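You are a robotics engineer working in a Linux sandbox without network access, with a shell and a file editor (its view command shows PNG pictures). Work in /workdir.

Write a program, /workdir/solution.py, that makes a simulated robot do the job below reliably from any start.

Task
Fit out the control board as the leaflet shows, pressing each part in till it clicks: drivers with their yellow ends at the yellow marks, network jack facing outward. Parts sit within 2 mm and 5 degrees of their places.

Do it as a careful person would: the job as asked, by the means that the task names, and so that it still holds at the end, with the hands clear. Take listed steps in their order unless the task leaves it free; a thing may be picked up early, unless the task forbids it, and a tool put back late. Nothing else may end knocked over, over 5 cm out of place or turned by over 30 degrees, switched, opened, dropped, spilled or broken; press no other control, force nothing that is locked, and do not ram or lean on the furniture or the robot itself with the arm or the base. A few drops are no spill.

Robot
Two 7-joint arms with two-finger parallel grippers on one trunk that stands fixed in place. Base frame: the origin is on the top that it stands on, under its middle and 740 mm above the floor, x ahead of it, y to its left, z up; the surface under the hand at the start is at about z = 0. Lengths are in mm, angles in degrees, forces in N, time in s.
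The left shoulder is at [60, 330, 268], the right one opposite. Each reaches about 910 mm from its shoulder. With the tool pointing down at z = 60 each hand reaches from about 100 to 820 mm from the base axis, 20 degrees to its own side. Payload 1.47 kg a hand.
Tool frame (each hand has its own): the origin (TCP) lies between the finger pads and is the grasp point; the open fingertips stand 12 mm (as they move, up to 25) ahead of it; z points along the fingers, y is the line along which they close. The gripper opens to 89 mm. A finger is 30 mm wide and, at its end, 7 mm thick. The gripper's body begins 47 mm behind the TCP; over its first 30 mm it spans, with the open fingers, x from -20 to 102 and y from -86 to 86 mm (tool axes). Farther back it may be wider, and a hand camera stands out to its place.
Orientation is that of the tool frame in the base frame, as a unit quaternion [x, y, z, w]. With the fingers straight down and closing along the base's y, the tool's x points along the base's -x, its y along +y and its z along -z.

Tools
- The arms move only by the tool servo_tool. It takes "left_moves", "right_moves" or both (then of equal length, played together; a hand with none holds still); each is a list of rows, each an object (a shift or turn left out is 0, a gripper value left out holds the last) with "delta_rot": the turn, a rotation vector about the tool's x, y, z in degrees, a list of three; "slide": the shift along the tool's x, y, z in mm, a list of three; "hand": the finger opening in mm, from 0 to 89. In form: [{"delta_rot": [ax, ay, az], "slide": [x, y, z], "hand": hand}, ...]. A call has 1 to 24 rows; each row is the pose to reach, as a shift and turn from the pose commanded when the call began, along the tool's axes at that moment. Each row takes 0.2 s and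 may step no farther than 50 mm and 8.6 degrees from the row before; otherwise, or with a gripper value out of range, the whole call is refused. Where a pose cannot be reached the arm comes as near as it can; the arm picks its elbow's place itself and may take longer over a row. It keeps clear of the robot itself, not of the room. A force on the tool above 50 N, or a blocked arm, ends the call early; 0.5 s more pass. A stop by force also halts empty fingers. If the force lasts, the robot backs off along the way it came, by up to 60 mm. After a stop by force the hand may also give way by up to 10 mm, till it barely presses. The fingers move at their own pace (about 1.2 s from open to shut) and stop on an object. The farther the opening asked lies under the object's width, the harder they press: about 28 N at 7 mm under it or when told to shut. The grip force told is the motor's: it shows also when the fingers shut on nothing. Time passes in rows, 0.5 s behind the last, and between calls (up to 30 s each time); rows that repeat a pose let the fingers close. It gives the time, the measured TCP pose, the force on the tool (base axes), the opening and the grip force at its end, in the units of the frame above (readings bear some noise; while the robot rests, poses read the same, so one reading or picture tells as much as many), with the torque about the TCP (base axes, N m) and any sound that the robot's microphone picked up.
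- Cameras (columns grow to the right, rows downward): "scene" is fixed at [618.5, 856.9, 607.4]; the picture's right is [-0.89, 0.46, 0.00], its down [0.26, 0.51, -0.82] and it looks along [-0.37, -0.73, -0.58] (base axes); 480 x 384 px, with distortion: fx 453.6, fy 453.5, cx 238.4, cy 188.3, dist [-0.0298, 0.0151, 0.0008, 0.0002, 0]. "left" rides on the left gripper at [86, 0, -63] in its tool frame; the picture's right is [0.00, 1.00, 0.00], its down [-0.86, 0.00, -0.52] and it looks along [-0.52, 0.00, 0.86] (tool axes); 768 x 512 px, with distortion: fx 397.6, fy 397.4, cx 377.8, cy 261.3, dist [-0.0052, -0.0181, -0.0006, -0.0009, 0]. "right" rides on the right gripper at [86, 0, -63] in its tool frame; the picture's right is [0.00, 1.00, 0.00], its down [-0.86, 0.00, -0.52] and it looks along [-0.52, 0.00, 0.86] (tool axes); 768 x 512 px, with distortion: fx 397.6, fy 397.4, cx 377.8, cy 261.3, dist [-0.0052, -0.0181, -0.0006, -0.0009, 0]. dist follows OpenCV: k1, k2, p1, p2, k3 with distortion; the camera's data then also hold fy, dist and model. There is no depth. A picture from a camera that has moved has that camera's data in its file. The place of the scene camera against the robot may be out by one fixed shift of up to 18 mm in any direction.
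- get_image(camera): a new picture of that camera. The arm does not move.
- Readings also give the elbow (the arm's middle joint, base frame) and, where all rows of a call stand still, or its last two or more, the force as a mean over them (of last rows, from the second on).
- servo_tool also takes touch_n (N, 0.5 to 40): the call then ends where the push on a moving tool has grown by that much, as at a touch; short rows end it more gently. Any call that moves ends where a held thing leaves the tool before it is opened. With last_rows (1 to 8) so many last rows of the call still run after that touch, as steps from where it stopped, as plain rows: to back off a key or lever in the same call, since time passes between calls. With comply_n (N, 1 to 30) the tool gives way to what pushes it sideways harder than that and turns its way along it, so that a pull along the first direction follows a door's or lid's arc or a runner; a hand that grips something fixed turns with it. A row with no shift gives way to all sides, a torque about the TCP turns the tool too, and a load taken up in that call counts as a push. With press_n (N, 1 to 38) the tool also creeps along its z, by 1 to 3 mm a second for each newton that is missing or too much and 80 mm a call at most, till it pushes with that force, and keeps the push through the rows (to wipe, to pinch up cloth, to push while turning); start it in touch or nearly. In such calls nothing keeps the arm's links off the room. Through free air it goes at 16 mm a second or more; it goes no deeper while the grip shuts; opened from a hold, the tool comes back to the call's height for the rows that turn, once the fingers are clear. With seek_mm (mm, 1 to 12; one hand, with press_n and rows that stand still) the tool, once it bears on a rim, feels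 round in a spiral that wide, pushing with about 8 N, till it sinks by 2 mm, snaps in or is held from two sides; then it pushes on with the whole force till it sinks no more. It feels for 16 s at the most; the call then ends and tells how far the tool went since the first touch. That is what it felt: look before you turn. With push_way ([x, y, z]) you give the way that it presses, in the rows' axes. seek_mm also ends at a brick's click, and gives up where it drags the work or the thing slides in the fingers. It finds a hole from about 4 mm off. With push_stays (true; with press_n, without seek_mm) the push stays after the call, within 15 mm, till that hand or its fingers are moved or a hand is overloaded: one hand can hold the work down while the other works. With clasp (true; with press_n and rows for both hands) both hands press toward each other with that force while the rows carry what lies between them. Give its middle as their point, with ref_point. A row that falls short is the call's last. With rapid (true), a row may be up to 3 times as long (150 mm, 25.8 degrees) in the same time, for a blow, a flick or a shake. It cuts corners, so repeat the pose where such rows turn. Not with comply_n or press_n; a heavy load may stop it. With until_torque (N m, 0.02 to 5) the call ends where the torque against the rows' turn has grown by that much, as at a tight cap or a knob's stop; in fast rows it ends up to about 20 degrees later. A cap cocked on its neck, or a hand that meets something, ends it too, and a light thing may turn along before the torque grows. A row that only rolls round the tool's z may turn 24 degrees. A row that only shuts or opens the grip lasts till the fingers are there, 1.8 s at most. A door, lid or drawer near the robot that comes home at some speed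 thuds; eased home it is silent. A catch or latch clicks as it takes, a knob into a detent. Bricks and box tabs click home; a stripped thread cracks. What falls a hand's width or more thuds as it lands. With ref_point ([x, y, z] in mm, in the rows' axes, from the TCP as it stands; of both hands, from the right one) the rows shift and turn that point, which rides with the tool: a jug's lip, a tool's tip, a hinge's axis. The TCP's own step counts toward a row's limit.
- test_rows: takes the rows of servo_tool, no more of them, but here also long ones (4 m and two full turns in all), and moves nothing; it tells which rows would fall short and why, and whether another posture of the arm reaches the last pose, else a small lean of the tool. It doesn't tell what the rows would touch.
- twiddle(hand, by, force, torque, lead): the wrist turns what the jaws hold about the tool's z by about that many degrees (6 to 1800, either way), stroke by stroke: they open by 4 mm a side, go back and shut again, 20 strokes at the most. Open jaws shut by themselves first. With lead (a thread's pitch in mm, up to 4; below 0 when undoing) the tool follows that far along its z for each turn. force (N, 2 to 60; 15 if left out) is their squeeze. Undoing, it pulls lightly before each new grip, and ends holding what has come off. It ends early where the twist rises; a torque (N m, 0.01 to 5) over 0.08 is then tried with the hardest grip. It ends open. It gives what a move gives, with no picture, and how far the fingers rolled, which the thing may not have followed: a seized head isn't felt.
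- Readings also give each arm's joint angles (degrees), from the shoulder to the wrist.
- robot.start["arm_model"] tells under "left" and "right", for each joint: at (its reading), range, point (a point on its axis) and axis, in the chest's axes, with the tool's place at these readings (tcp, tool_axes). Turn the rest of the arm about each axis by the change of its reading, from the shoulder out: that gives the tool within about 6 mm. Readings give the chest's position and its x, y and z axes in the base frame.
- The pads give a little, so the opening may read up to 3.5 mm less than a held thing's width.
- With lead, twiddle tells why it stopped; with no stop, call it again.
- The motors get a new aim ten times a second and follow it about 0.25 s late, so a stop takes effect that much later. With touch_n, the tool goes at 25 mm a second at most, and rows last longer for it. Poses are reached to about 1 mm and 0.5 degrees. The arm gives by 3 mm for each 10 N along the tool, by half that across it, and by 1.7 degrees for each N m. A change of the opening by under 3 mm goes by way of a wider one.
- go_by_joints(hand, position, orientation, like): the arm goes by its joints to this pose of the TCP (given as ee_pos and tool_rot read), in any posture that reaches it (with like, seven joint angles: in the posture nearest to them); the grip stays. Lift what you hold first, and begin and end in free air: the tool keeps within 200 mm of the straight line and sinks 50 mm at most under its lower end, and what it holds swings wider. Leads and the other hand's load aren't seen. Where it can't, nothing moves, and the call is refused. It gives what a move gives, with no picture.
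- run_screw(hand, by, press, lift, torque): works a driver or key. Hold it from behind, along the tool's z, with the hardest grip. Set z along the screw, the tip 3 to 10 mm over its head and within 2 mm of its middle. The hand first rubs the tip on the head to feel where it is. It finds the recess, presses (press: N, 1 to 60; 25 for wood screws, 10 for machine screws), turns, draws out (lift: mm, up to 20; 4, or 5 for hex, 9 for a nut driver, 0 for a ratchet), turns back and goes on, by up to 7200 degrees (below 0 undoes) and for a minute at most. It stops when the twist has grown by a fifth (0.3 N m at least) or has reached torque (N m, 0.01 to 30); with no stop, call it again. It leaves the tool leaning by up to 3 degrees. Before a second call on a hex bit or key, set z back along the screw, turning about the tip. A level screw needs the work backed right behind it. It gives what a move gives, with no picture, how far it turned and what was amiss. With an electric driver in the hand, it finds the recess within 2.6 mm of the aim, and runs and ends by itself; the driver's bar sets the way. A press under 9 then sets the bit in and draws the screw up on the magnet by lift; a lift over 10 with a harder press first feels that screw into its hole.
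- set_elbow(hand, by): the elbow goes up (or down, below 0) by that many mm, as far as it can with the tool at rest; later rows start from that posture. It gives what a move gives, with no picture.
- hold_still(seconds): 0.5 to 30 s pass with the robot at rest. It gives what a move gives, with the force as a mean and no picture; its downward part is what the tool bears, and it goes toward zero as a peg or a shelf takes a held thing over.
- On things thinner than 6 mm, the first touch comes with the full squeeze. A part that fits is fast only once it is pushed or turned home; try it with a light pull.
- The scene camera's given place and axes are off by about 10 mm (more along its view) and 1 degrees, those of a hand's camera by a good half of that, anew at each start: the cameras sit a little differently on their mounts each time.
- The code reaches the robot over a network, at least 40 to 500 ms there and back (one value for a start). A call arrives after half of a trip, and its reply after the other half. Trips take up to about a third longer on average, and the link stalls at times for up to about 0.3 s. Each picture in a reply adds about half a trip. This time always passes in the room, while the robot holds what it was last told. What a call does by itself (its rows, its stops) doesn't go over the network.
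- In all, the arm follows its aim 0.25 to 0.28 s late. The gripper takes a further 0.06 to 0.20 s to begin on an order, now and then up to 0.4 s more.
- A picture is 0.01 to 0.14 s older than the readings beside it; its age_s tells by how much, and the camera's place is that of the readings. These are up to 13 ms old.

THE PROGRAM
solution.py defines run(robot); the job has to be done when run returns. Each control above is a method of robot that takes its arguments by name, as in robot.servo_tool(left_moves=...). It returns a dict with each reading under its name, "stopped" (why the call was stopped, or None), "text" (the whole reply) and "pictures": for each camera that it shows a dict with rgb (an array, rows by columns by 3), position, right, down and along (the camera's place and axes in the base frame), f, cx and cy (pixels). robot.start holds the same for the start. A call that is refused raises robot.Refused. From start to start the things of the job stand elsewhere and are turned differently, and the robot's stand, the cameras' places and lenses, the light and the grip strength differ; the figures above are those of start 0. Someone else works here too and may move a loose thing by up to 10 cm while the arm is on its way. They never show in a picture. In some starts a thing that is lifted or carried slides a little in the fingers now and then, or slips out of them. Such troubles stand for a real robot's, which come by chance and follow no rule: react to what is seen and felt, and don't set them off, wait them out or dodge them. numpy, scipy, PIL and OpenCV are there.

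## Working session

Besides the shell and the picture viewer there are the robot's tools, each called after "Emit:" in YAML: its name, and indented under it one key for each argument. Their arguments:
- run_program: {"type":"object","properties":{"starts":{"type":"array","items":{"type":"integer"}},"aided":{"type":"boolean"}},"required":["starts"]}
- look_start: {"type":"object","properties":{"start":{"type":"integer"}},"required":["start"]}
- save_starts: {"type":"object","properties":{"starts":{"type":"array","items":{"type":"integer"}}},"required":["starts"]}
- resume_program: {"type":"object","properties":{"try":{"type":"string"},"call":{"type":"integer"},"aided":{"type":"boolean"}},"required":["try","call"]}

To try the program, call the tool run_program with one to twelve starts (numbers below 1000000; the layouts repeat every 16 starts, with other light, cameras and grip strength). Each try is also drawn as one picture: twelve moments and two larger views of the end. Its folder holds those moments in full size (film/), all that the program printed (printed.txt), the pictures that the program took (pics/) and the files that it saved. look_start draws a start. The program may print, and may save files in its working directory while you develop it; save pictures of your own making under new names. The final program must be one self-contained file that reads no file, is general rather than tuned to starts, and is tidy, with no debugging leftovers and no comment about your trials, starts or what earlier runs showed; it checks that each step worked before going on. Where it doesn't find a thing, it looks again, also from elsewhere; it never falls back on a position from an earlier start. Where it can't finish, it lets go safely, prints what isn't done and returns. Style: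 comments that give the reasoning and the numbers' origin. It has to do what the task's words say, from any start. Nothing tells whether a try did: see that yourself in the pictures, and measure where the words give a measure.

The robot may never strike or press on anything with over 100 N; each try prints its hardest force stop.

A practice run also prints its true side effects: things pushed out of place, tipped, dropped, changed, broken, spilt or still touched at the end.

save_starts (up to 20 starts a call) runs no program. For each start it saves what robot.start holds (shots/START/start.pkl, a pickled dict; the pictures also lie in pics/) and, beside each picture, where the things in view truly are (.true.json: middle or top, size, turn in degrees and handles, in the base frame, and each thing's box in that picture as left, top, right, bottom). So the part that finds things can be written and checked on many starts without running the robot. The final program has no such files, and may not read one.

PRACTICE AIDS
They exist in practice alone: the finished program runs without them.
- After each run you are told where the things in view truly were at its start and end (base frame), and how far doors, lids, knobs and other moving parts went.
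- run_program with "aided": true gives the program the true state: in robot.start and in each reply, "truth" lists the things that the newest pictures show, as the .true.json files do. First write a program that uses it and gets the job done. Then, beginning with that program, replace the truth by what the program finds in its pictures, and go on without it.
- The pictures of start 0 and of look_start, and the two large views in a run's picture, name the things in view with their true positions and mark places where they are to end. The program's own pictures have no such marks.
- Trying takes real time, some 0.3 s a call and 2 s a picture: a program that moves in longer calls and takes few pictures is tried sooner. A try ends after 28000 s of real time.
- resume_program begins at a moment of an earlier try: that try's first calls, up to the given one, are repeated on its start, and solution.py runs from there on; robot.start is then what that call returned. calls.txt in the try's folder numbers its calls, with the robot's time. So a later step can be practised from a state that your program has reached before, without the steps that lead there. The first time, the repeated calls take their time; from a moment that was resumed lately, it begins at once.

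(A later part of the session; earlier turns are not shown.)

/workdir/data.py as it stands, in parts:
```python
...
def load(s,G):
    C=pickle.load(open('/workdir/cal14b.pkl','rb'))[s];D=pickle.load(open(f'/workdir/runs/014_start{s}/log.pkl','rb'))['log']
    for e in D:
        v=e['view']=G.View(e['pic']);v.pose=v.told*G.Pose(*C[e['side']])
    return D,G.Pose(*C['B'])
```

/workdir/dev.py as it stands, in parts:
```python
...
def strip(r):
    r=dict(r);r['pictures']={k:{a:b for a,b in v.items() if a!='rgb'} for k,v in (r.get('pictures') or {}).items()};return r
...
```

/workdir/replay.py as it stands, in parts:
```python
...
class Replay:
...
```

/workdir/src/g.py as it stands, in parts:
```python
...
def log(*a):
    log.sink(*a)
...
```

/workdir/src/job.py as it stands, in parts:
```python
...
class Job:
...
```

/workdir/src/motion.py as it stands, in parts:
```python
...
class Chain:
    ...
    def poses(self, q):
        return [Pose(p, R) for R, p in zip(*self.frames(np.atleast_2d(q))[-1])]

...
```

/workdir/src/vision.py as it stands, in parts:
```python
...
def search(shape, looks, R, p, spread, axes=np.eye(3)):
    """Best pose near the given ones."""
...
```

View /workdir/v/a.png

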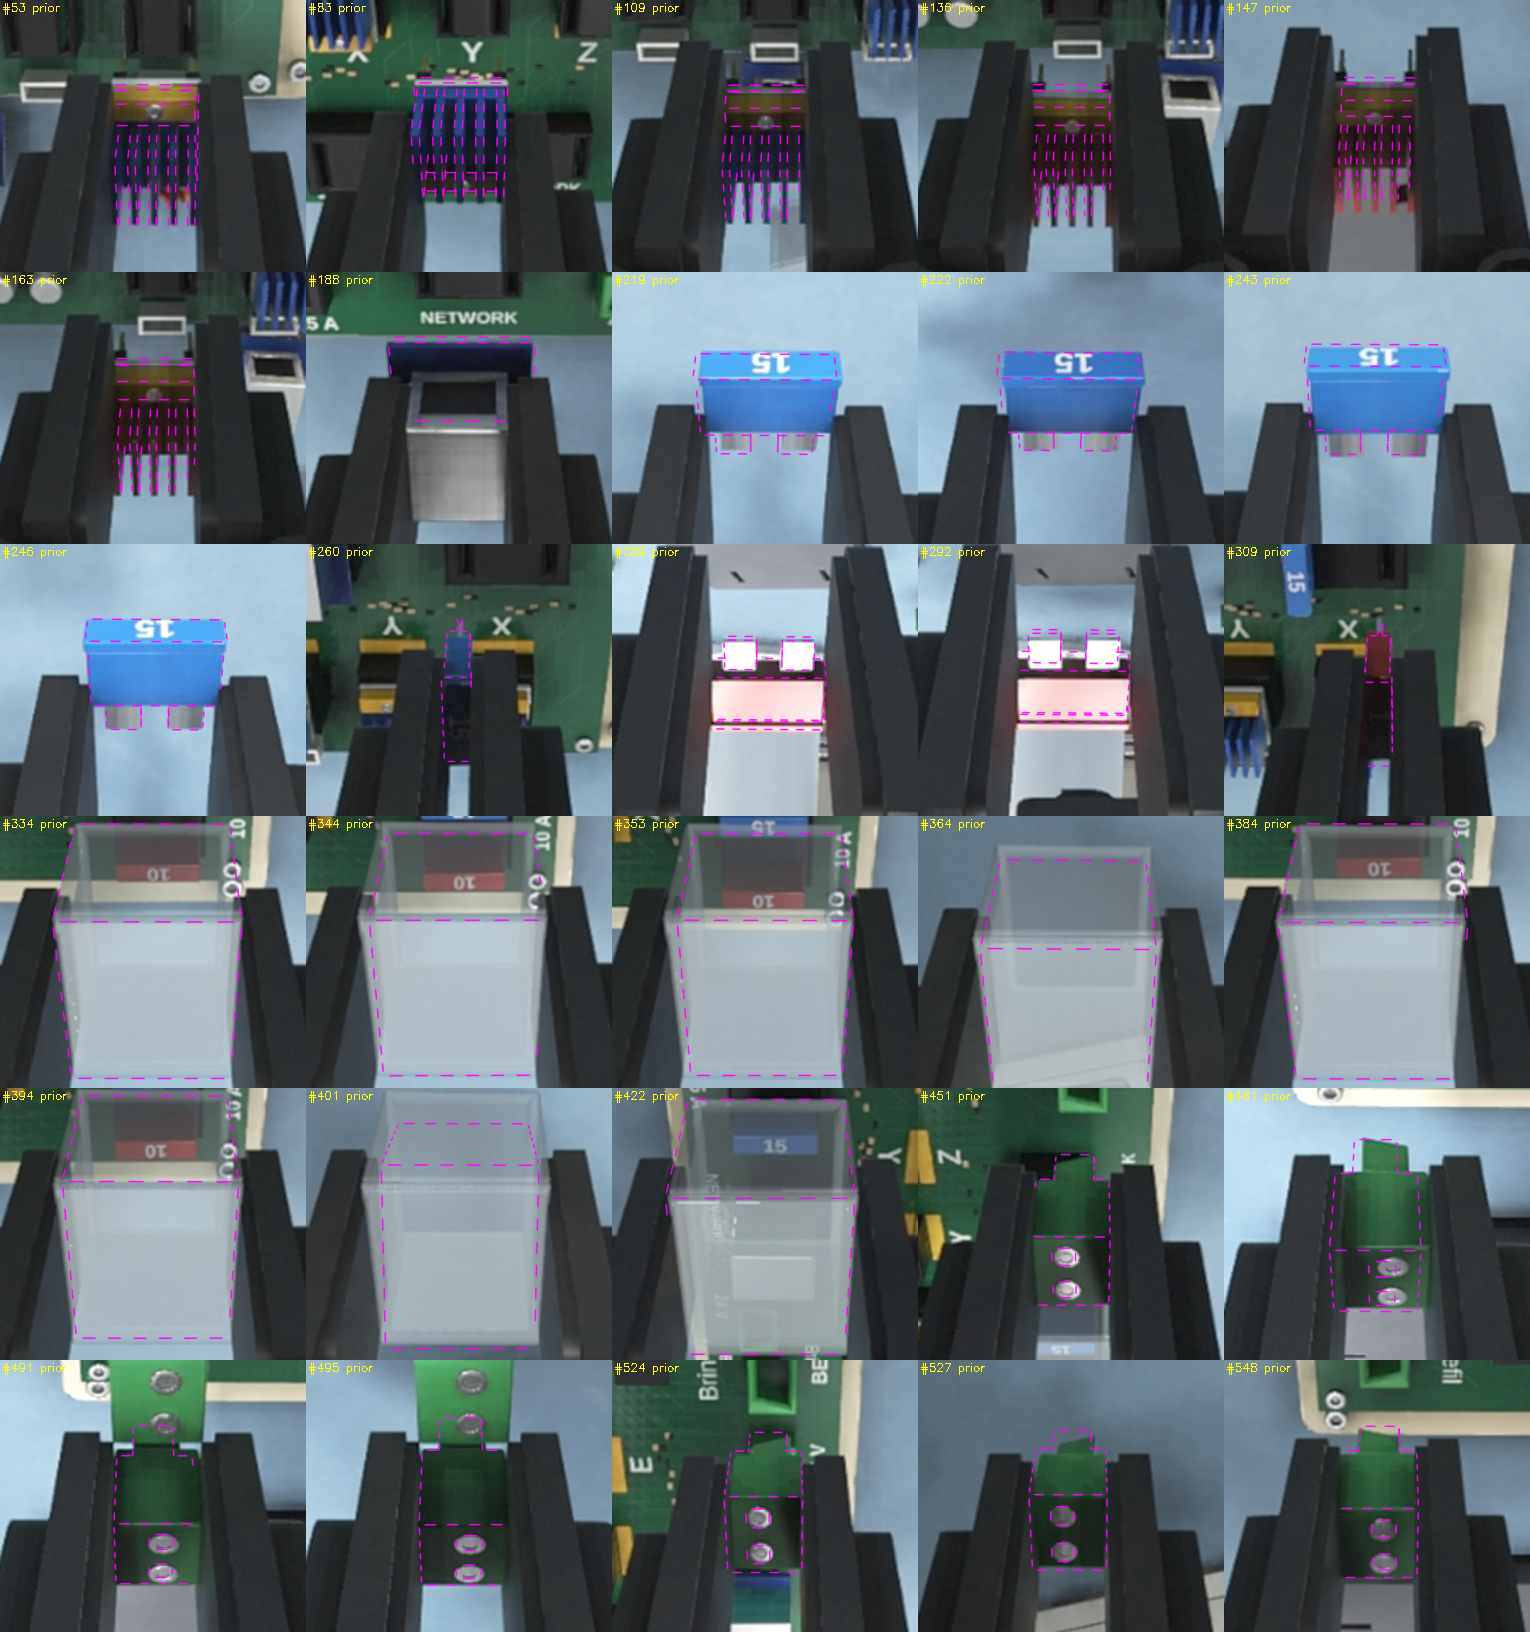

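```bash
cd /workdir && cat > lg.py <<'E'
# python lg.py run [from] [to] [pattern]
import sys,re,glob
d=glob.glob('runs/'+sys.argv[1].replace('_','_start'))[0];a=int(sys.argv[2]) if len(sys.argv)>2 else 0;b=int(sys.argv[3]) if len(sys.argv)>3 else 99999;pat=sys.argv[4] if len(sys.argv)>4 else ''
for l in open(d+'/log.txt'):
    m=re.match(r'\s*[\d.]+ #(\d+)',l)
    if m and not a<=int(m[1])<=b:continue
    if '   each' in l or not re.search(pat,l):continue
    l=re.sub(r'stopped in row \d+ \(\w+ hand\): ','',l);l=re.sub(r"; the commanded pose[^\"'\n\]]*",'',l);l=l.replace('the force on the tool changed by as much as was asked','touch').replace('it sank and bears again, or is held from two sides','sank').replace('array','')
    l=re.sub(r'\["(left|right) joints allow.*','',l);l=re.sub(r'(\d\.\d\d)\d+',r'\1',l);l=re.sub(r' +',' ',l).replace('[ ','[').replace(' ]',']').replace(',','')
    if l.strip().endswith('>> servo_tool ["touch"]'):continue
    print(l.strip()[:260])
E
python lg.py 019_3 190
```

```text
296.4 #196 closed left 18.4 18.4 [0.08 -0. 0.72] [-0.4 0.2 0.6]
302.8 #200 refit (([0.27 0.47 0.21 -0.04 0.81 -0.21]) 190 240 0.62) (([2.66 0.47 -1.44 -0.21 1.28 0.3]) 189 239 0.83)
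306.5 #203 refit (([0.83 0.39 -0.23 -0.14 -0.84 -0.1]) 254 336 0.82) (([1.01 0.42 -0.35 -0.25 -0.51 0.21]) 249 335 0.82)
319.3 #214 closed right 5.2 4.7 [0.21 -0. 0.08] [0.1 0.4 -1.3]
324.0 #218 refused it found no way there; nothing moved [369.8 271.1 101.1] [135.1 -0. 180.] [-14. 9. -1. -48. -26. 101. -153.]
328.8 #221 refit (([0.01 0.19 0.01 0.06 -0.1  0.08]) 35 98 0.54) (([-0.73 0.21 -0.26 -0.37 2.22 0.09]) 49 97 0.6) SLID
336.2 #227 entry 6.5 [-0.53 0.05 7.66 -0.08 0. 0.36] [-0.5 -0.3 0.2]
338.1 #228 >> servo_tool ["touch's line as far along as the tool got"]
338.1 #228 pressed [0.77 0.25 3.66 -0.12 -0.11 -0.15] [0. -1. 0.1] False touch's line as far along as the tool got
343.4 #229 >> servo_tool ['the right tool went since the first touch: [0.0 -0.8 -4.6]' 'heard: snap' 'sank']
343.4 #229 again [0.87 -0.45 -1.04 0.68 0.06 0.58] [-0.2 -0.9 0.] True sank"right joints allow a turn about the tool's z of: [270.0 -120.0]" 'the right tool went since the first touch: [0.0 -0.8 -4.6]' 'heard: snap' 'sank']
344.2 #230 eased [0.87 -0.45 -1.04 0.73 0.16 0.47] [-0.9 -1.3 0.8]
346.4 #233 confirm blue fuse [0.06 -0.4 0.29 -1.14 -0.19 0.86] off 0.37 score 68 area 99 support 0.68
346.4 #233 ===== red fuse (-68 -28 2.9)
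346.4 #233 plan red fuse (8.1 'r c2.8 w18.4 a12 b2.9 lev0.6 sp5 tilt0 tcp[24.6 0. -3.7] q[53. -5. 0. 163. -0. 21. 120.]' ([79. -18. 0. 164. -43. 55. 90.]) 'l c2.6 w4.7 a128 b6.5 lev0.0 sp3 tilt0 tcp[0. 3.5 37.4] q[8. -7. 0. 158. 0. 29. -37.]')
353.3 #236 confirm red fuse [-0.14 -0.43 -0.23 -0.33 -0.34 -0.23] off 0.51 score 329 area 284 support 1.00
362.9 #244 closed right 18.2 18.4 [-0.86 -0. -0.37] [-0.1 -0.2 0.4]
366.8 #248 refit (([0.04 0.52 0.  0.02 -0.54 0.64]) 310 266 1.0) (([-0.81 0.46 0.77 -0.25 -1.97 0.39]) 314 269 0.83)
366.8 #249 refused it found no way there; nothing moved [303.1 -84.1 115.8] [-75.4 -25.2 117.9] [-3. 43. 86. 16. 63. -4. -90.]
372.1 #253 refit (([-0.08 0.26 0.38 0.2  -0.82 0.18]) 416 364 0.79) (([-0.1  0.27 0.45 0.12 -0.65 0.16]) 415 364 0.83)
382.7 #261 closed left 5.3 4.7 [-0.17 0. -0.8] [-0.8 0.3 0.3]
389.8 #265 >> go_by_joints ['stopped (left hand): the held thing left the tool']
389.8 #265 TROUBLE the left hand did not arrive: stopped (left hand): the held thing left the tool
390.9 #267 nothing at [380.94 261.14 24.6]
390.9 #267 survey 564 250
399.9 #273 identify [292.63 -44.35 8.93] red fuse [286.8 -54.3 1.8] [64.7 88.1 -0.] score 690 area 580 support 0.93
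399.9 #273 plan red fuse (8.0 'l c3.0 w18.4 a12 b2.6 lev0.4 sp5 tilt0 tcp[-24.6 0. -3.7] q[60. 17. 0. 133. 0. 30. 125.]' ([58. 35. 0. 156. -13. -74. -13.]) 'r c2.6 w4.7 a128 b6.5 lev0.0 sp3 tilt0 tcp[0. 3.5 37.4] q[62. 58. 0. 57. -0. 65. 107.]')
406.7 #275 confirm red fuse [0.22 -0.09 -0.41 0.71 -0.34 0.1] off 0.26 score 337 area 284 support 1.00
417.3 #284 closed left 18.6 18.4 [-0.11 0. -0.15] [0.6 0.1 0.7]
419.4 #287 refused it found no way there; nothing moved [262.6 -97.1 206.4] [-92.7 -61.8 -161.1] [-5. -9. 0. 31. -20. -86. -128.]
419.4 #288 refused it found no way there; nothing moved [313.9 -97.8 110.4] [-3. -19.1 153.9] [-3. -5. 0. 16. -10. -43. -64.]
422.5 #291 refused it found no way there; nothing moved [262.6 -97.1 206.4] [-92.7 -61.8 -161.1] [-2. -5. -0. 15. -12. -43. -62.]
427.0 #295 refit (([-0.27 0.4  -0.2  -0.03 0.76 -0.01]) 226 264 0.51) (([-1.22 0.44 -0.37 -0.39 0.44 -0.31]) 268 263 0.98) SLID
429.0 #298 refit (([-0.33 -0.22 -0.03 -0.04 0.1  -0.1]) 371 356 0.79) (([-0.43 -0.21 0.13 0.17 0.46 -0.15]) 371 357 0.8)
441.0 #308 closed right 5.1 4.7 [0.11 0. -0.66] [0.6 -0.7 -0.4]
451.5 #313 refit (([-0.38 0.14 -0.21 0.17 0.7  0.11]) 45 97 0.5) (([-7.7  -0.01 4.37 -0.01 -13.22 0.22]) 58 99 0.54) SLID
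458.8 #319 entry 6.5 [-0.52 0.48 8.73 -0.1 0.09 -0.09] [0.3 0.2 -0.5]
460.6 #320 pressed [-0.42 0.78 -2.27 0.01 0.05 -0.08] [-1.7 -0.5 4.] False None
462.1 #321 again [0.28 1.48 -5.67 0.76 0.12 0.12] [-3.9 -2.1 14.8] False None
463.1 #322 TROUBLE the right hand did not arrive: out of reach
470.3 #325 refit (([0.22 -0.31 0.09 0.01 -0.42 -0.29]) 76 99 0.68) (([1.36 -0.33 -1.24 -0.06 3.25 -0.16]) 81 99 0.63)
477.6 #331 nothing at [352.95 49.91 9.]
482.1 #335 identify [327.58 27.16 9.] red fuse [339.5 34.4 1.7] [-141.5 88.1 0.] score 653 area 575 support 0.72
482.1 #335 plan red fuse (8.2 'r c3.0 w18.4 a12 b2.6 lev0.4 sp5 tilt0 tcp[-24.6 0. -3.7] q[52. 19. 0. 130. -0. 31. -166.]' ([42. 2. 0. 138. 25. 56. -121.]) 'l c2.6 w4.7 a128 b6.5 lev0.0 sp3 tilt0 tcp[0. 3.5 37.4] q[8. -7. 0. 158. 0. 29. 143.]')
488.0 #337 confirm red fuse [-0.12 -0.39 0.16 -0.39 0.07 -0.11] off 0.31 score 335 area 300 support 1.00
502.2 #349 closed right 18.3 18.4 [-0.59 0. -0.04] [0.7 0.1 -0.4]
506.1 #352 >> go_by_joints ['stopped (right hand): the held thing left the tool']
506.1 #352 TROUBLE the right hand did not arrive: stopped (right hand): the held thing left the tool
507.5 #354 nothing at [267.27 -29.13 9.]
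507.5 #354 survey 569 260
514.3 #357 survey 312 136
523.1 #363 identify [162.76 -97.42 8.94] red fuse [150.9 -100.3 1.9] [21.1 88. 0.] score 703 area 594 support 0.89
523.1 #363 plan red fuse (8.1 'r c3.0 w18.4 a12 b2.6 lev0.4 sp5 tilt0 tcp[-24.6 0. -3.7] q[69. -16. 0. 174. -0. 21. 48.]' ([42. 2. 0. 138. 25. 56. -121.]) 'l c2.6 w4.7 a128 b6.5 lev0.0 sp3 tilt0 tcp[0. 3.5 37.4] q[8. -7. 0. 158. 0. 29. 143.]')
530.0 #366 confirm red fuse [0.42 -0.56 -0.46 0.94 0.06 -0.37] off 0.82 score 337 area 300 support 0.98
539.6 #374 closed right 18.7 18.4 [0.06 0. 0.2] [0.4 0.4 0.2]
544.4 #377 >> go_by_joints ['stopped (right hand): the held thing left the tool']
544.4 #377 TROUBLE the right hand did not arrive: stopped (right hand): the held thing left the tool
546.5 #380 nothing at [204.18 -49.78 9.]
555.4 #387 identify [121.4 -131.16 8.89] red fuse [120.1 -144.2 1.9] [83.7 88. -0.] score 675 area 577 support 0.92
555.4 #387 plan red fuse (8.2 'l c3.0 w18.4 a12 b2.6 lev0.4 sp5 tilt0 tcp[-24.6 0. -3.7] q[83. 22. 0. 126. 0. 32. 167.]' ([30. 19. 0. 117. 40. 75. -132.]) 'r c2.6 w4.7 a128 b6.5 lev0.0 sp3 tilt0 tcp[0. 3.5 37.4] q[62. 58. 0. 57. -0. 65. -73.]')
561.6 #389 confirm red fuse [0.1 -0.03 -0.32 1.21 -0.15 -0.22] off 0.16 score 331 area 284 support 1.00
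571.8 #397 closed left 18.6 18.4 [0.41 -0. -0.56] [-0.5 -1.1 -0.4]
573.9 #400 refused it found no way there; nothing moved [350. -2.6 121.3] [-136.4 -44.5 171.1] [-54. 3. 2. -8. 40. 35. -299.]
581.5 #403 refit (([-0.24 0.17 -0.17 -0.08 0.24 0.15]) 257 265 0.51) (([-0.83 0.17 -0.53 0.14 1.49 0.1]) 309 261 0.98) SLID
587.1 #407 refit (([0.07 -0.05 0.23 0.18 -0.1  0.1]) 412 357 0.86) (([0.06 -0.06 0.24 0.35 -0.09 0.16]) 414 358 0.86)
598.1 #416 closed right 5.5 4.7 [-0.12 -0. 0.58] [0.7 -0.5 0.3]
604.0 #420 refused it found no way there; nothing moved [384.1 285. 101.2] [135.1 -0. 180.] [-21. 68. 20. -116. -40. 96. 33.]
604.0 #421 refused it found no way there; nothing moved [336.9 230.3 145.4] [139.1 -10.9 157.3] [-11. 34. 10. -58. -20. 48. 16.]
608.8 #425 refit (([-0.17 0.07 -0.09 0.35 0.48 0.03]) 60 98 0.61) (([-4.71 0.05 3.6  0.58 -6.93 0.73]) 74 99 0.5) SLID
616.1 #431 entry 6.5 [0.32 -0.72 8.76 -0.22 -0.02 -0.] [-0.1 -0.3 -0.2]
618.0 #432 pressed [-0.38 0.88 1.36 0.4 -0.03 0.08] [-0.4 -2.8 8.7] False None
619.2 #433 again [0.02 2.18 -4.04 0.3 -0.23 -0.14] [-2.3 -5.1 13.1] False None
620.4 #434 TROUBLE the right hand did not arrive: out of reach
623.6 #437 refit (([0.04 -0.05 -0.03 -0.21 -0.72 0.07]) 104 99 0.63) (([-0.31 0.04 1.26 -0.67 -0.41 -0.38]) 116 99 0.66) SLID
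631.1 #443 nothing at [311.16 50.53 9.]
638.1 #449 identify [320.5 84.21 8.96] red fuse [314.1 71.9 1.9] [69. 88. 0.] score 652 area 573 support 0.92
638.1 #449 plan red fuse (8.2 'l c3.2 w18.4 a12 b2.6 lev0.4 sp5 tilt0 tcp[-24.6 0. -3.7] q[46. 5. 0. 151. 0. 24. 115.]' ([58. 35. 0. 156. -13. -74. -13.]) 'r c2.6 w4.7 a128 b6.5 lev0.0 sp3 tilt0 tcp[0. 3.5 37.4] q[62. 58. 0. 57. -0. 65. 107.]')
643.5 #451 confirm red fuse [-0.02 0.14 -0.04 0.42 0.04 -0.07] off 0.12 score 339 area 284 support 0.98
652.8 #459 closed left 18.4 18.4 [-0.21 -0. -0.15] [-0.2 -0.3 0.2]
654.9 #462 refused it found no way there; nothing moved [262.6 -97.1 206.4] [-92.7 -61.8 -161.1] [14. 5. -5. 13. -20. -82. -118.]
654.9 #463 refused it found no way there; nothing moved [334.4 -30.4 112.] [-0.6 -21. 155.1] [7. 2. -3. 7. -10. -41. -59.]
658.0 #466 refused it found no way there; nothing moved [262.6 -97.1 206.4] [-92.7 -61.8 -161.1] [9. 2. -5. 7. -7. -41. -61.]
662.4 #470 refit (([-0.14 0.24 -0.11 -0.  0.42 0.09]) 159 265 0.36) (([-0.97 0.23 -1.28 0.22 1.65 -0.2]) 266 261 0.98) SLID
664.5 #473 refit (([-0.22 0.02 0.11 -0.03 -0.32 0.01]) 367 355 0.87) (([-0.29 0.03 0.19 -0.07 -0.28 -0.05]) 368 355 0.86)
670.8 #477 closed right 5.2 4.7 [-0.2 -0. 0.11] [1. -0.6 -1.1]
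681.2 #482 refit (([-0.26 0.07 -0.15 0.02 0.93 -0.02]) 46 97 0.8) (([-4.74 0.01 -0.69 0.18 -19.85 0.22]) 59 99 0.87) SLID
683.5 #483 >> servo_tool ['right hand out of reach approached as far as the arm can: row 3 (row 3: the arm is stretched; short by 4.0 mm and 2.0 degrees)']
685.5 #485 >> servo_tool ['right hand out of reach approached as far as the arm can: row 2 (row 2: the arm is stretched; short by 3.0 mm and 1.0 degrees)']
688.8 #487 >> servo_tool ['right hand out of reach approached as far as the arm can: row 1 (row 1: the arm is stretched; short by 4.0 mm and 1.0 degrees)']
690.7 #488 entry 6.5 [-3.03 -2.86 8.58 0.4 -0.18 0.32] [0.2 0.4 -0.2]
691.5 #489 >> servo_tool ['right hand out of reach approached as far as the arm can: row 1 (row 1: the arm is stretched; short by 3.0 mm and 0.0 degrees)']
691.5 #489 pressed [-2.93 -2.86 8.68 0.4 -0.18 0.32] [-0.4 0.3 0.1] False None
695.6 #490 >> servo_tool ['the right tool went since the first touch: [4.3 -1.3 -8.9]' 'sank']
695.6 #490 again [2.87 -4.26 -2.42 2.05 0.27 1.96] [-0.4 -0.1 0.8] False sank"right joints allow a turn about the tool's z of: [60.0 -280.0]" 'the right tool went since the first touch: [4.3 -1.3 -8.9]' 'sank']
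696.6 #491 >> servo_tool ['right hand out of reach approached as far as the arm can: row 2 (row 2: the arm is stretched; short by 22.0 mm and 1.0 degrees)']
696.6 #491 TROUBLE the right hand did not arrive: out of reach
697.5 #493 refused it found no way there; nothing moved [358.3 52.4 123.3] [-149.7 -19.8 179.8] [-22. -52. 11. 80. 14. -16. -277.]
697.5 #494 refused it found no way there; nothing moved [414.7 183.9 107.7] [82.2 13.6 -178.3] [-11. -26. 5. 40. 7. -8. -138.]
697.5 #495 refused it found no way there; nothing moved [409.2 241.1 93.9] [18.5 -0.3 165.2] [-5. -13. 3. 20. 4. -4. -69.]
707.5 #501 refit (([0.01 0.06 0.06 0.05 -0.26 0.07]) 63 99 0.57) (([-2.19 -0.3  3.77 0.1  4.25 -0.74]) 84 100 0.71) SLID
721.9 #510 identify [346.99 50.01 8.99] red fuse [351.8 38.4 1.7] [115. 88.1 -0.] score 620 area 587 support 0.78
721.9 #510 plan red fuse (8.0 'l c3.0 w18.4 a12 b2.6 lev0.4 sp5 tilt0 tcp[-24.6 0. -3.7] q[45. 13. 0. 140. 0. 27. 160.]' ([58. 35. 0. 156. -13. -74. -13.]) 'r c2.6 w4.7 a128 b6.5 lev0.0 sp3 tilt0 tcp[0. 3.5 37.4] q[62. 58. 0. 57. -0. 65. 107.]')
728.1 #512 confirm red fuse [0.43 0.43 -0.01 0.73 1.02 -0.11] off 0.62 score 348 area 284 support 1.00
738.7 #521 closed left 18.4 18.4 [-0.34 0. 0.2] [0.1 -0.3 0.6]
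740.8 #524 refused it found no way there; nothing moved [262.6 -97.1 206.4] [-92.7 -61.8 -161.1] [1. -4. 9. 24. -21. -83. -163.]
740.8 #525 refused it found no way there; nothing moved [355.2 -48.3 110.6] [20.7 -10.7 149.4] [0. -2. 4. 12. -11. -42. -82.]
744.4 #528 refused it found no way there; nothing moved [262.6 -97.1 206.4] [-92.7 -61.8 -161.1] [-4. -2. 10. 12. -3. -41. -88.]
749.4 #532 refit (([-0.32 0.19 -0.18 -0.03 0.68 -0.22]) 223 264 0.44) (([-0.88 0.18 -0.74 -0.27 1.31 -0.]) 270 262 0.89) SLID
751.5 #535 refit (([0.04 0.03 -0.03 0.18 0.54 -0.25]) 384 355 0.82) (([0.05 0.02 -0.03 0.33 0.57 -0.19]) 384 356 0.82)
762.7 #544 closed right 5.3 4.7 [-0.01 -0. -0.66] [-0.6 -1.7 0.4]
772.9 #549 refit (([-0.09 -0.25 -0.05 -0.34 0.2  -0.09]) 31 97 0.74) (([-7.59 -0.2  2.24 -0.5  -15.79 -0.58]) 65 101 0.82) SLID
780.1 #555 entry 6.5 [-0.31 -0.33 9.62 0.11 0.16 -0.04] [0. 0. 0.8]
782.1 #556 pressed [-0.31 1.07 -0.38 0.07 -0.2 0.1] [-1.4 -0.6 8.2] False None
783.3 #557 again [0.49 1.37 -3.58 0.55 0.11 0.27] [-4.6 -2.4 15.3] False None
784.4 #558 TROUBLE the right hand did not arrive: out of reach
791.7 #561 refit (([0.1  -0.19 0.07 -0.09 -0.21 -0.05]) 76 94 0.78) (([0.12 -0.2  1.25 -0.06 2.06 0.]) 72 91 0.72)
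805.8 #570 identify [295.75 54.07 8.93] red fuse [299.1 41. 1.9] [-71.1 -88. 0.] score 604 area 591 support 0.78
805.8 #570 plan red fuse (8.0 'l c2.8 w18.4 a12 b2.9 lev0.6 sp5 tilt0 tcp[24.6 0. -3.7] q[51. 7. 0. 148. 0. 25. 160.]' ([27. 4. 0. 139. 52. 56. -145.]) 'r c2.6 w4.7 a128 b6.5 lev0.0 sp3 tilt0 tcp[0. 3.5 37.4] q[62. 58. 0. 57. -0. 65. -73.]')
811.8 #572 confirm red fuse [0.06 0.5 -0.29 0.68 0.15 -0.05] off 0.55 score 342 area 284 support 1.00
821.4 #580 closed left 18.4 18.4 [0.11 0. -0.07] [0.1 -0.2 -0.6]
823.6 #583 refused it found no way there; nothing moved [344.1 44.3 107.6] [-138. -39.8 -170.5] [-15. 5. -9. -8. 52. 22. -305.]
827.4 #584 >> go_by_joints ['stopped (left hand): the held thing left the tool']
827.4 #584 TROUBLE the left hand did not arrive: stopped (left hand): the held thing left the tool
830.6 #585 END cpu 55 mem 218
```

```bash
cd /workdir && cat > t3.py <<'E'
from replay import *
from job import *
for d in sys.argv[1:]:
    R=Replay(d);J=Job(R);q={a.side:a.q for a in J.arms};A={a.side:a for a in J.arms};acc=[]
    for n,(m,k,r) in enumerate(R.calls):
        if m=='go_by_joints':
            a=A[k['hand']];g=np.radians(k['like']);Q=np.linspace(q[a.side],g,40);P=np.array([p.p for p in a.chain.poses(Q)])
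            sink=min(P[0,2],P[-1,2])-P[:,2].min();u=P[-1]-P[0];t=np.clip((P-P[0])@u/(u@u+1e-9),0,1);dev=np.linalg.norm(P-P[0]-t[:,None]*u,axis=1).max()
            if isinstance(r,str):print(n+1,a.side,'REFUSED sink %.0f dev %.0f'%(sink,dev),np.degrees(q[a.side]).round(),np.degrees(g).round(),P[0].round(),P[-1].round())
            else:
                e=np.array(r[a.side+'_joint angles'])-k['like'];acc.append((sink,dev,np.abs(e).max()))
                if sink>45 or dev>190 or np.abs(e).max()>8:print(n+1,a.side,'ok sink %.0f dev %.0f'%(sink,dev),np.degrees(q[a.side]).round(),np.degrees(g).round(),e.round())
        if not isinstance(r,str) and 'left_joint angles' in r:q={s:np.radians(r[s+'_joint angles']) for s in q}
    print(len(acc))
E
python t3.py runs/019_start0 runs/019_start3
```

```text
18 left ok sink 0 dev 105 [ 15. -48.   3. 164.   6.  53. 165.] [ 40.   0. -95.  90.   0.  90.   0.] [ -1. -10.   9.  -0. -10.   1.   8.]
21 left ok sink 2 dev 2 [ 39. -10. -86.  90. -10.  91.   8.] [ 40.   0. -95.  90.   0.  90.   0.] [ -1. -10.   9.  -0. -10.   1.   8.]
24 left ok sink 1 dev 2 [ 39. -10. -86.  90. -10.  91.   8.] [ 40.   0. -95.  90.   0.  90.   0.] [-2. -9.  8. -0. -9.  1.  7.]
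27 left ok sink 2 dev 2 [ 38.  -9. -86.  90.  -9.  91.   7.] [ 40.   0. -95.  90.   0.  90.   0.] [-2. -8.  8. -0. -8.  0.  6.]
71 left ok sink 0 dev 0 [ 21.  -5.   4. 144.   0.  41. -20.] [ 22.  -5.   0. 144.  -0.  41.  82.] [-8.  0.  8. -0.  1.  0. -1.]
146 left ok sink 0 dev 22 [ 24. -21.   3. 163.   4.  35. 159.] [ 61.   4.   0. 137.   0.  42.   1.] [-9.  0.  9. -0. -1.  0.  1.]
151 left ok sink 0 dev 2 [ 53.  -9.  10. 154.   1.  22.   1.] [ 61.  -2.   0. 140.  -0.  41.  16.] [-10.   0.  10.  -0.   0.   0.  -0.]
153 left ok sink 0 dev 0 [ 50.  -2.  10. 140.   0.  42.  16.] [  63.   -2.    0.  141.   -0.   41. -102.] [-11.  -0.  11.   0.   1.  -0.  -1.]
155 left ok sink 0 dev 1 [  52.   -2.   11.  141.    1.   41. -102.] [ 61.   3.   0. 138.  -0.  39.   1.] [-11.   0.  11.  -0.  -1.   0.   1.]
205 left ok sink 0 dev 131 [ 23. -34.   1. 168.  -1.  59.  -6.] [ 40.   0. -95.  90.   0.  90.   0.] [  1. -10.   7.  -0. -10.   1.   8.]
220 left ok sink 1 dev 1 [ 40. -10. -87.  90. -10.  91.   7.] [ 40.   0. -95.  90.   0.  90.   0.] [ -0. -10.   8.  -0. -10.   1.   8.]
226 left ok sink 1 dev 1 [ 40. -10. -87.  90. -10.  91.   7.] [ 40.   0. -95.  90.   0.  90.   0.] [ -0. -10.   8.  -0. -10.   1.   8.]
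229 left ok sink 1 dev 1 [ 40. -10. -87.  90. -10.  91.   7.] [ 40.   0. -95.  90.   0.  90.   0.] [-1. -8.  8. -0. -8.  1.  6.]
244 left ok sink 4 dev 336 [ 39.  -8. -88.  90.  -8.  91.   7.] [ 68.   8.   0. 175.   9. -63.  86.] [-0.  0.  1. -0.  0. -0. -0.]
256 left REFUSED sink 21 dev 90 [ 69.  21.  -3. 164.   6. -66.  87.] [ 11. -17.   0. 158.  -0.  39. 146.] [271. -73. 125.] [371. 271. 101.]
258 left REFUSED sink 2 dev 22 [ 46.   2.  -7. 161.   3. -13. 117.] [ 11. -17.   0. 158.  -0.  39. 146.] [401.  69.  82.] [371. 271. 101.]
290 left ok sink 5 dev 338 [ 39.  -6. -90.  90.  -6.  91.   5.] [ 69.   8.   0. 174.  10. -63.  85.] [ 1.  0. -1.  0.  1.  0. -0.]
305 left REFUSED sink 22 dev 96 [ 68.  21.  -1. 164.   7. -67.  86.] [  8. -15.   0. 156.  -0.  39. 143.] [270. -72. 126.] [384. 285. 101.]
307 left REFUSED sink 1 dev 25 [ 42.   3.  -5. 160.   1. -14. 116.] [  8. -15.   0. 156.  -0.  39. 143.] [411.  74.  79.] [384. 285. 101.]
316 left ok sink 0 dev 11 [  9. -16.  -1. 154.  -1.  43. 144.] [ 26.   4.   0. 132.  -0.  44. 161.] [-9.  0. 10. -0. -1.  0.  1.]
363 left ok sink 0 dev 14 [  12.  -17.   -4.  157.    1.   41. -127.] [ 35.   3.   0. 139.  -1.  40. 157.] [-9.  0.  9. -0. -1.  0.  0.]
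368 left ok sink 0 dev 1 [ 25.  -5.   9. 146.   5.  36. 150.] [ 35.  -3.   0. 141.  -0.  42. 155.] [-10.  -0.  10.   0.   1.  -0.  -1.]
370 left ok sink 0 dev 1 [ 25.  -3.  10. 141.   1.  42. 154.] [ 34.   2.   0. 135.  -0.  43.  49.] [-9.  0. 10. -0. -0.  0.  0.]
372 left ok sink 0 dev 0 [ 24.   2.  10. 135.  -0.  43.  49.] [ 35.   3.   0. 138.  -0.  39. 151.] [-8.  0.  8. -0. -1.  0.  1.]
438 left ok sink 0 dev 0 [ 44.  -1.   5. 140.   0.  42. -26.] [ 48.  -1.   0. 143.   0.  38. 158.] [-9. -0.  9.  0. -0. -0.  0.]
469 left ok sink 0 dev 276 [ 88. -39.  -1. 171.  -1.  48. -17.] [ 40.   0. -95.  90.   0.  90.   0.] [ -1. -10.   9.  -0. -10.   1.   8.]
479 left ok sink 2 dev 2 [ 39. -10. -86.  90. -10.  91.   7.] [ 40.   0. -95.  90.   0.  90.   0.] [ -1. -10.   8.  -0. -10.   1.   8.]
493 left ok sink 2 dev 2 [ 39. -10. -87.  90. -10.  91.   7.] [ 40.   0. -95.  90.   0.  90.   0.] [ -1. -10.   8.  -0. -10.   1.   8.]
499 left ok sink 2 dev 2 [ 39. -10. -86.  90. -10.  91.   7.] [ 40.   0. -95.  90.   0.  90.   0.] [ -1. -10.   8.  -0. -10.   1.   8.]
503 left ok sink 0 dev 204 [ 39. -10. -86.  90. -10.  91.   7.] [ 50.  -6.   0. 145.  -0.  41. -70.] [ 1.  0. -2. -0. -0.  0.  0.]
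555 left ok sink 0 dev 143 [ 30. -32.   0. 168.   1.  44.  74.] [ 40.   0. -95.  90.   0.  90.   0.] [ -2. -10.  10.   0. -10.   0.   8.]
109
18 left ok sink 0 dev 109 [  26.  -48.   -1.  163.   -7.   54. -151.] [ 40.   0. -95.  90.   0.  90.   0.] [  0.  -9.   7.  -0. -10.   1.   7.]
21 left ok sink 1 dev 1 [ 40.  -9. -88.  90.  -9.  91.   8.] [ 40.   0. -95.  90.   0.  90.   0.] [ 0. -9.  7. -0. -9.  1.  8.]
24 left ok sink 1 dev 1 [ 40.  -9. -88.  90.  -9.  91.   8.] [ 40.   0. -95.  90.   0.  90.   0.] [ 0. -9.  7. -0. -9.  1.  8.]
27 left ok sink 1 dev 1 [ 40.  -9. -88.  90.  -9.  91.   8.] [ 40.   0. -95.  90.   0.  90.   0.] [-0. -8.  7. -0. -8.  1.  7.]
120 left ok sink 0 dev 268 [ 63.  -1.   3. 145.   5.  24. 166.] [ 40.   0. -95.  90.   0.  90.   0.] [-2. -3.  4. -0. -3.  0.  2.]
217 left ok sink 0 dev 54 [-19. -12.  -3. 140.  14.  78.  31.] [ 40.   0. -95.  90.   0.  90.   0.] [ -1. -10.   9.  -0. -10.   1.   8.]
218 right REFUSED sink 21 dev 59 [ 77.  41.   1. 113.  26. -35.  81.] [ 63.  49.   0.  65.  -0.  66. -72.] [293. 322. 121.] [370. 271. 101.]
234 left ok sink 2 dev 2 [ 39. -10. -86.  90. -10.  91.   7.] [ 40.   0. -95.  90.   0.  90.   0.] [ -1. -10.   9.  -0. -10.   1.   8.]
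249 left REFUSED sink 0 dev 213 [ 39. -10. -86.  90. -10.  91.   7.] [ 35.  34.   0. 105.  54.  87. -82.] [330. 715. 392.] [303. -84. 116.]
272 left ok sink 0 dev 0 [ 56.   6.   1. 131.  -0.  43.  27.] [ 59.   5.   0. 132.   0.  43. -76.] [-9. -0. 10.  0. -2. -0.  1.]
287 left REFUSED sink 0 dev 45 [ 60.  11.  -0. 132.   0.  37. 124.] [ 55.   2.   0. 163. -20. -49.  -4.] [285. -58.  72.] [263. -97. 206.]
288 left REFUSED sink 0 dev 14 [ 60.  11.  -0. 132.   0.  37. 124.] [ 58.   6.  -0. 148. -10.  -6.  60.] [285. -58.  72.] [314. -98. 110.]
291 left REFUSED sink 0 dev 10 [ 57.   6.   0. 148.  -8.  -6.  58.] [ 55.   2.   0. 163. -20. -49.  -4.] [314. -98. 110.] [263. -97. 206.]
311 left ok sink 20 dev 369 [ 54.  27.   0. 167. -15. -77. -15.] [ 40.   0. -95.  90.   0.  90.   0.] [ -1. -10.   8.  -0.  -9.   1.   8.]
323 left ok sink 1 dev 1 [ 39.  -9. -87.  90.  -9.  91.   7.] [ 40.   0. -95.  90.   0.  90.   0.] [-1. -9.  8. -0. -9.  1.  7.]
329 left ok sink 1 dev 1 [ 39.  -9. -87.  90.  -9.  91.   7.] [ 40.   0. -95.  90.   0.  90.   0.] [-1. -8.  8. -0. -8.  1.  7.]
364 left ok sink 0 dev 303 [ 75.   5.   3. 132.  -0.  43. -72.] [ 40.   0. -95.  90.   0.  90.   0.] [ -1. -10.   9.  -0. -10.   1.   8.]
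377 right ok sink 0 dev 10 [ 67. -29.   3. 173.   2.  36.  46.] [  42.    2.    0.  138.   25.   56. -121.] [ 16. -27.   2.  31.  -7. -28.  83.]
378 left ok sink 1 dev 1 [ 39. -10. -87.  90. -10.  91.   8.] [ 40.   0. -95.  90.   0.  90.   0.] [ -1. -10.   8.  -0. -10.   1.   8.]
381 left ok sink 1 dev 2 [ 39. -10. -87.  90. -10.  91.   8.] [ 40.   0. -95.  90.   0.  90.   0.] [-1. -9.  8. -0. -9.  1.  7.]
385 left ok sink 0 dev 281 [ 39.  -9. -87.  90.  -9.  91.   7.] [ 82. -18.   0. 135.   0.  63.  -8.] [-5. -0.  4. -0.  2.  0. -1.]
400 left REFUSED sink 3 dev 24 [ 85.  16.  -2. 125.  -0.  39. 167.] [  30.   19.    0.  117.   40.   75. -132.] [ 118. -149.   72.] [350.  -3. 121.]
405 right ok sink 0 dev 196 [ 56. -30.  -0. 115.  -0.  95.   1.] [  75.  -25.    0.  165.   98.  -20. -155.] [-0. -0.  0. -0.  1.  0. -1.]
419 left ok sink 0 dev 167 [  25.   19.    1.  110.   37.   82. -130.] [ 40.   0. -95.  90.   0.  90.   0.] [ -2. -10.  10.   0. -10.   1.   8.]
420 right REFUSED sink 0 dev 52 [  83.  -12.  -20.  171.   40.  -26. -106.] [ 62.  55.   0.  55.  -0.  70. -73.] [317. -34. 135.] [384. 285. 101.]
421 right REFUSED sink 0 dev 12 [  83.  -12.  -20.  171.   40.  -26. -106.] [ 73.  22. -10. 113.  20.  22. -89.] [317. -34. 135.] [337. 230. 145.]
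435 left ok sink 2 dev 2 [ 38. -10. -85.  90. -10.  91.   7.] [ 40.   0. -95.  90.   0.  90.   0.] [ -2. -10.  10.   0. -10.   1.   7.]
441 left ok sink 2 dev 2 [ 38. -10. -85.  90. -10.  91.   7.] [ 40.   0. -95.  90.   0.  90.   0.] [-2. -8.  9.  0. -8.  1.  6.]
444 left ok sink 2 dev 2 [ 37.  -9. -86.  90.  -8.  90.   6.] [ 40.   0. -95.  90.   0.  90.   0.] [-3. -9.  9.  0. -8.  0.  6.]
462 left REFUSED sink 0 dev 54 [ 41.  -3.   5. 150.   1.  33. 114.] [ 55.   2.   0. 163. -20. -49.  -4.] [313.  69.  72.] [263. -97. 206.]
463 left REFUSED sink 0 dev 15 [ 41.  -3.   5. 150.   1.  33. 114.] [ 48.  -1.   3. 157. -10.  -8.  55.] [313.  69.  72.] [334. -30. 112.]
466 left REFUSED sink 0 dev 13 [ 46.  -1.   5. 157. -12.  -8.  57.] [ 55.   2.   0. 163. -20. -49.  -4.] [331. -33. 110.] [263. -97. 206.]
468 left ok sink 0 dev 3 [ 45.   0.   7. 160. -16. -29.  26.] [ 55.   2.   0. 163. -20. -49.  -4.] [-9. -0.  9.  0.  0.  0. -0.]
480 left ok sink 20 dev 368 [ 54.  27.   0. 167. -16. -77. -14.] [ 40.   0. -95.  90.   0.  90.   0.] [ -2. -10.  10.  -0. -10.   1.   8.]
492 left ok sink 2 dev 2 [ 38. -10. -85.  90. -10.  91.   8.] [ 40.   0. -95.  90.   0.  90.   0.] [ -2. -10.  10.   0. -10.   1.   8.]
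493 right REFUSED sink 0 dev 47 [ 71.  76. -11.  21.  -7.  90. 112.] [  49.   24.    0.  101.    7.   74. -164.] [378. 289.  80.] [358.  52. 123.]
494 right REFUSED sink 0 dev 14 [ 71.  76. -11.  21.  -7.  90. 112.] [ 60.  50.  -5.  61.  -0.  82. -26.] [378. 289.  80.] [415. 184. 108.]
495 right REFUSED sink 0 dev 4 [ 71.  76. -11.  21.  -7.  90. 112.] [65. 63. -8. 41. -4. 86. 43.] [378. 289.  80.] [409. 241.  94.]
505 left ok sink 2 dev 2 [ 38. -10. -85.  90. -10.  91.   8.] [ 40.   0. -95.  90.   0.  90.   0.] [-1. -9.  8. -0. -9.  1.  7.]
509 left ok sink 0 dev 189 [ 38.  -9. -87.  90.  -9.  91.   7.] [ 44.  -1.   0. 139.   0.  41.  14.] [ 10.   0. -10.  -0.  -0.   0.   0.]
511 left ok sink 0 dev 1 [ 54.  -0. -10. 139.  -0.  42.  15.] [ 45.   4.   0. 139.   0.  37. 160.] [ 9.  0. -9. -0.  1.  0. -1.]
524 left REFUSED sink 0 dev 50 [ 54.   6.  -9. 140.   1.  34. 159.] [ 55.   2.   0. 163. -20. -49.  -4.] [354.  35.  71.] [263. -97. 206.]
525 left REFUSED sink 0 dev 15 [ 54.   6.  -9. 140.   1.  34. 159.] [ 54.   4.  -4. 152.  -9.  -7.  77.] [354.  35.  71.] [355. -48. 111.]
528 left REFUSED sink 0 dev 13 [ 59.   4. -10. 152. -17.  -8.  84.] [ 55.   2.   0. 163. -20. -49.  -4.] [352. -50. 110.] [263. -97. 206.]
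547 left ok sink 20 dev 369 [ 54.  27.   1. 167. -15. -77. -14.] [ 40.   0. -95.  90.   0.  90.   0.] [ -1. -10.   9.  -0. -10.   1.   8.]
559 left ok sink 1 dev 2 [ 40. -10. -87.  90. -10.  91.   8.] [ 40.   0. -95.  90.   0.  90.   0.] [-1. -9.  8. -0. -9.  1.  7.]
565 left ok sink 1 dev 1 [ 39.  -9. -87.  90.  -9.  91.   7.] [ 40.   0. -95.  90.   0.  90.   0.] [-1. -9.  8. -0. -9.  1.  7.]
569 left ok sink 0 dev 199 [ 39.  -9. -87.  90.  -9.  91.   7.] [ 49.  -7.   0. 147.   0.  41.  34.] [ 1.  0. -1. -0. -0.  0.  0.]
571 left ok sink 0 dev 0 [ 50.  -7.  -1. 147.  -0.  41.  34.] [ 51.  -2.   0. 147.   0.  35. 160.] [-8.  0.  8. -0.  1. -0. -1.]
583 left REFUSED sink 2 dev 22 [ 42.  -0.   9. 147.  -0.  34. 160.] [  27.    4.    0.  139.   52.   56. -145.] [301.  36.  72.] [344.  44. 108.]
584 left ok sink 2 dev 4 [ 42.  -0.   9. 147.  -0.  34. 160.] [ 34.   2.   4. 143.  26.  45.   7.] [ 9. -1. -8.  2.  2. -3.  5.]
585 left ok sink 0 dev 198 [ 43.   0.  -4. 145.  27.  42.  12.] [ 40.   0. -95.  90.   0.  90.   0.] [ -1. -10.   9.  -0.  -9.   1.   8.]
145
```

```bash
cd /workdir && python - <<'E'
import pickle,numpy as np
L=pickle.load(open('runs/014_start1/log.pkl','rb'))['log']
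print(L[3]['truth'][0])
S=pickle.load(open('shots/0/start.pkl','rb'))
for s in ('left','right'):print(S['arm_model'][s]['range'])
print(S['text'][:1500])
E
ls -la --time-style=full-iso runs/019_start0/pics/000_left.png runs/019_start0/log.txt runs/019_start3/log.txt
```

```text
{'name': 'blue motor driver', 'centre': [452.0, 512.0, 11.0], 'size': [15.0, 20.0, 22.0], 'yaw': 69.0, 'tilt': 0, 'foot_top_z': [0.0, 22.0]}
[[-175.0, 175.0], [-116.0, 118.0], [-175.0, 175.0], [-3.0, 181.0], [-175.0, 175.0], [-95.0, 178.0], [-175.0, 175.0]]
[[-175.0, 175.0], [-116.0, 118.0], [-175.0, 175.0], [-3.0, 181.0], [-175.0, 175.0], [-95.0, 178.0], [-175.0, 175.0]]
time: 0.0
left_ee_pos: [421.1, 483.1, 274.1]
left_tool_rot: [0.0, 1.0, 0.0, 0.0]
left_ft_force: [-0.2, 0.2, 0.1]
left_wrist_torque: [0.01, 0.02, 0.02]
left_grip_width: 88.9
left_grasp_force: 0.1
left_joint angles: [-29.0, -16.5, 5.4, 126.2, 1.6, 70.2, 155.6]
left_elbow: [32.8, 311.9, 563.8]
right_ee_pos: [457.2, 70.4, 264.5]
right_tool_rot: [0.0, 1.0, 0.001, 0.0]
right_ft_force: [1.0, -0.5, 0.0]
right_wrist_torque: [0.0, -0.01, -0.02]
right_grip_width: 88.9
right_grasp_force: 0.1
right_joint angles: [32.2, 17.9, 15.6, 88.8, -4.9, 74.0, -131.5]
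right_elbow: [165.9, -244.7, 530.4]
chest position: [-0.0, 0.0, 268.0]
chest axes: [[1.0, 0.0, 0.0], [0.0, 1.0, 0.0], [0.0, 0.0, 1.0]]
-rw-r--r-- 1 agent agent  35186 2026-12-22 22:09:22.304574993 +0000 runs/019_start0/log.txt
-rw-r--r-- 1 agent agent 477633 1970-01-01 00:00:00.000000000 +0000 runs/019_start0/pics/000_left.png
-rw-r--r-- 1 agent agent  28209 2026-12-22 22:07:11.654703578 +0000 runs/019_start3/log.txt
```

```bash
cd /workdir && python - <<'E'
import pickle,numpy as np
for d,ns,s in (('runs/019_start0',(143,144,145,191,192,193,350,351,352,397,398,399),'left'),('runs/019_start3',(320,321,322),'right')):
    C=pickle.load(open(d+'/rec.pkl','rb'))['calls']
    for n in ns:
        m,k,r=C[n-1];print(n,{a:b for a,b in k.items() if 'moves' not in a},np.round(k[s+'_moves'][-1]['slide'],1),r[s+'_ee_pos'],r[s+'_ft_force'],r['time'],[l for l in r['text'].split('\n') if not l.startswith(('left','right','time','chest'))])
E
```

```text
143 {'touch_n': 13} [ 0.8  0.  13. ] [335.3, 191.3, 59.9] [0.1, -0.9, 1.2] 224.6 ["stopped in row 6 (left hand): the force on the tool changed by as much as was asked; the commanded pose now lies on the row's line, as far along as the tool got"]
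144 {'press_n': 20} [0. 0. 0.] [337.4, 189.3, 58.5] [-4.0, 0.4, 16.4] 225.9 []
145 {} [ -0.2  -0.3 -45.8] [332.5, 192.4, 95.9] [-0.4, -0.4, -1.0] 227.1 []
191 {'touch_n': 13} [-0.   0.1 13.5] [336.5, 247.3, 59.6] [0.1, 0.0, 1.4] 301.1 ["stopped in row 5 (left hand): the force on the tool changed by as much as was asked; the commanded pose now lies on the row's line, as far along as the tool got"]
192 {'press_n': 20, 'seek_mm': 4} [0. 0. 0.] [336.0, 248.0, 53.7] [-1.1, 0.0, 1.3] 307.0 ['the left tool went since the first touch: [-0.7, 0.7, -5.8]', 'heard: snap', 'stopped in row 3 (left hand): it sank and bears again, or is held from two sides; the commanded pose is now the measured one']
193 {} [0. 0. 0.] [336.0, 248.0, 53.7] [-0.8, 0.3, 0.7] 307.9 []
350 {'touch_n': 13} [-1.3 -0.1 29. ] [373.8, 276.4, 75.5] [-0.7, 0.7, 1.8] 557.1 ["stopped in row 6 (left hand): the force on the tool changed by as much as was asked; the commanded pose now lies on the row's line, as far along as the tool got"]
351 {'press_n': 20, 'seek_mm': 4} [0. 0. 0.] [372.1, 277.2, 75.4] [-2.4, 1.0, 10.5] 574.4 ['the left tool went since the first touch: [-1.3, 0.8, -0.2]']
352 {} [  1.2  -0.5 -27.1] [370.6, 276.9, 98.1] [0.4, -0.3, -0.1] 575.4 []
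397 {'touch_n': 13} [-10.1  -0.3  27.2] [375.9, 278.7, 66.0] [-0.6, -1.0, 2.3] 667.7 ["stopped in row 12 (left hand): the force on the tool changed by as much as was asked; the commanded pose now lies on the row's line, as far along as the tool got"]
398 {'press_n': 20} [0. 0. 0.] [375.8, 278.3, 65.5] [-3.4, 3.3, 23.0] 669.1 []
399 {} [ 15.6   1.6 -42.3] [371.3, 277.8, 102.2] [0.0, 0.3, -0.6] 670.3 []
320 {'touch_n': 13} [-3.1 -0.  13.1] [381.9, 287.6, 61.0] [-1.7, -0.5, 4.0] 460.6 []
321 {'press_n': 20} [0. 0. 0.] [382.6, 288.3, 57.6] [-3.9, -2.1, 14.8] 462.1 []
322 {} [ 11.9   0.9 -49.3] [383.5, 283.7, 94.6] [0.7, -0.6, -0.8] 463.1 []
```

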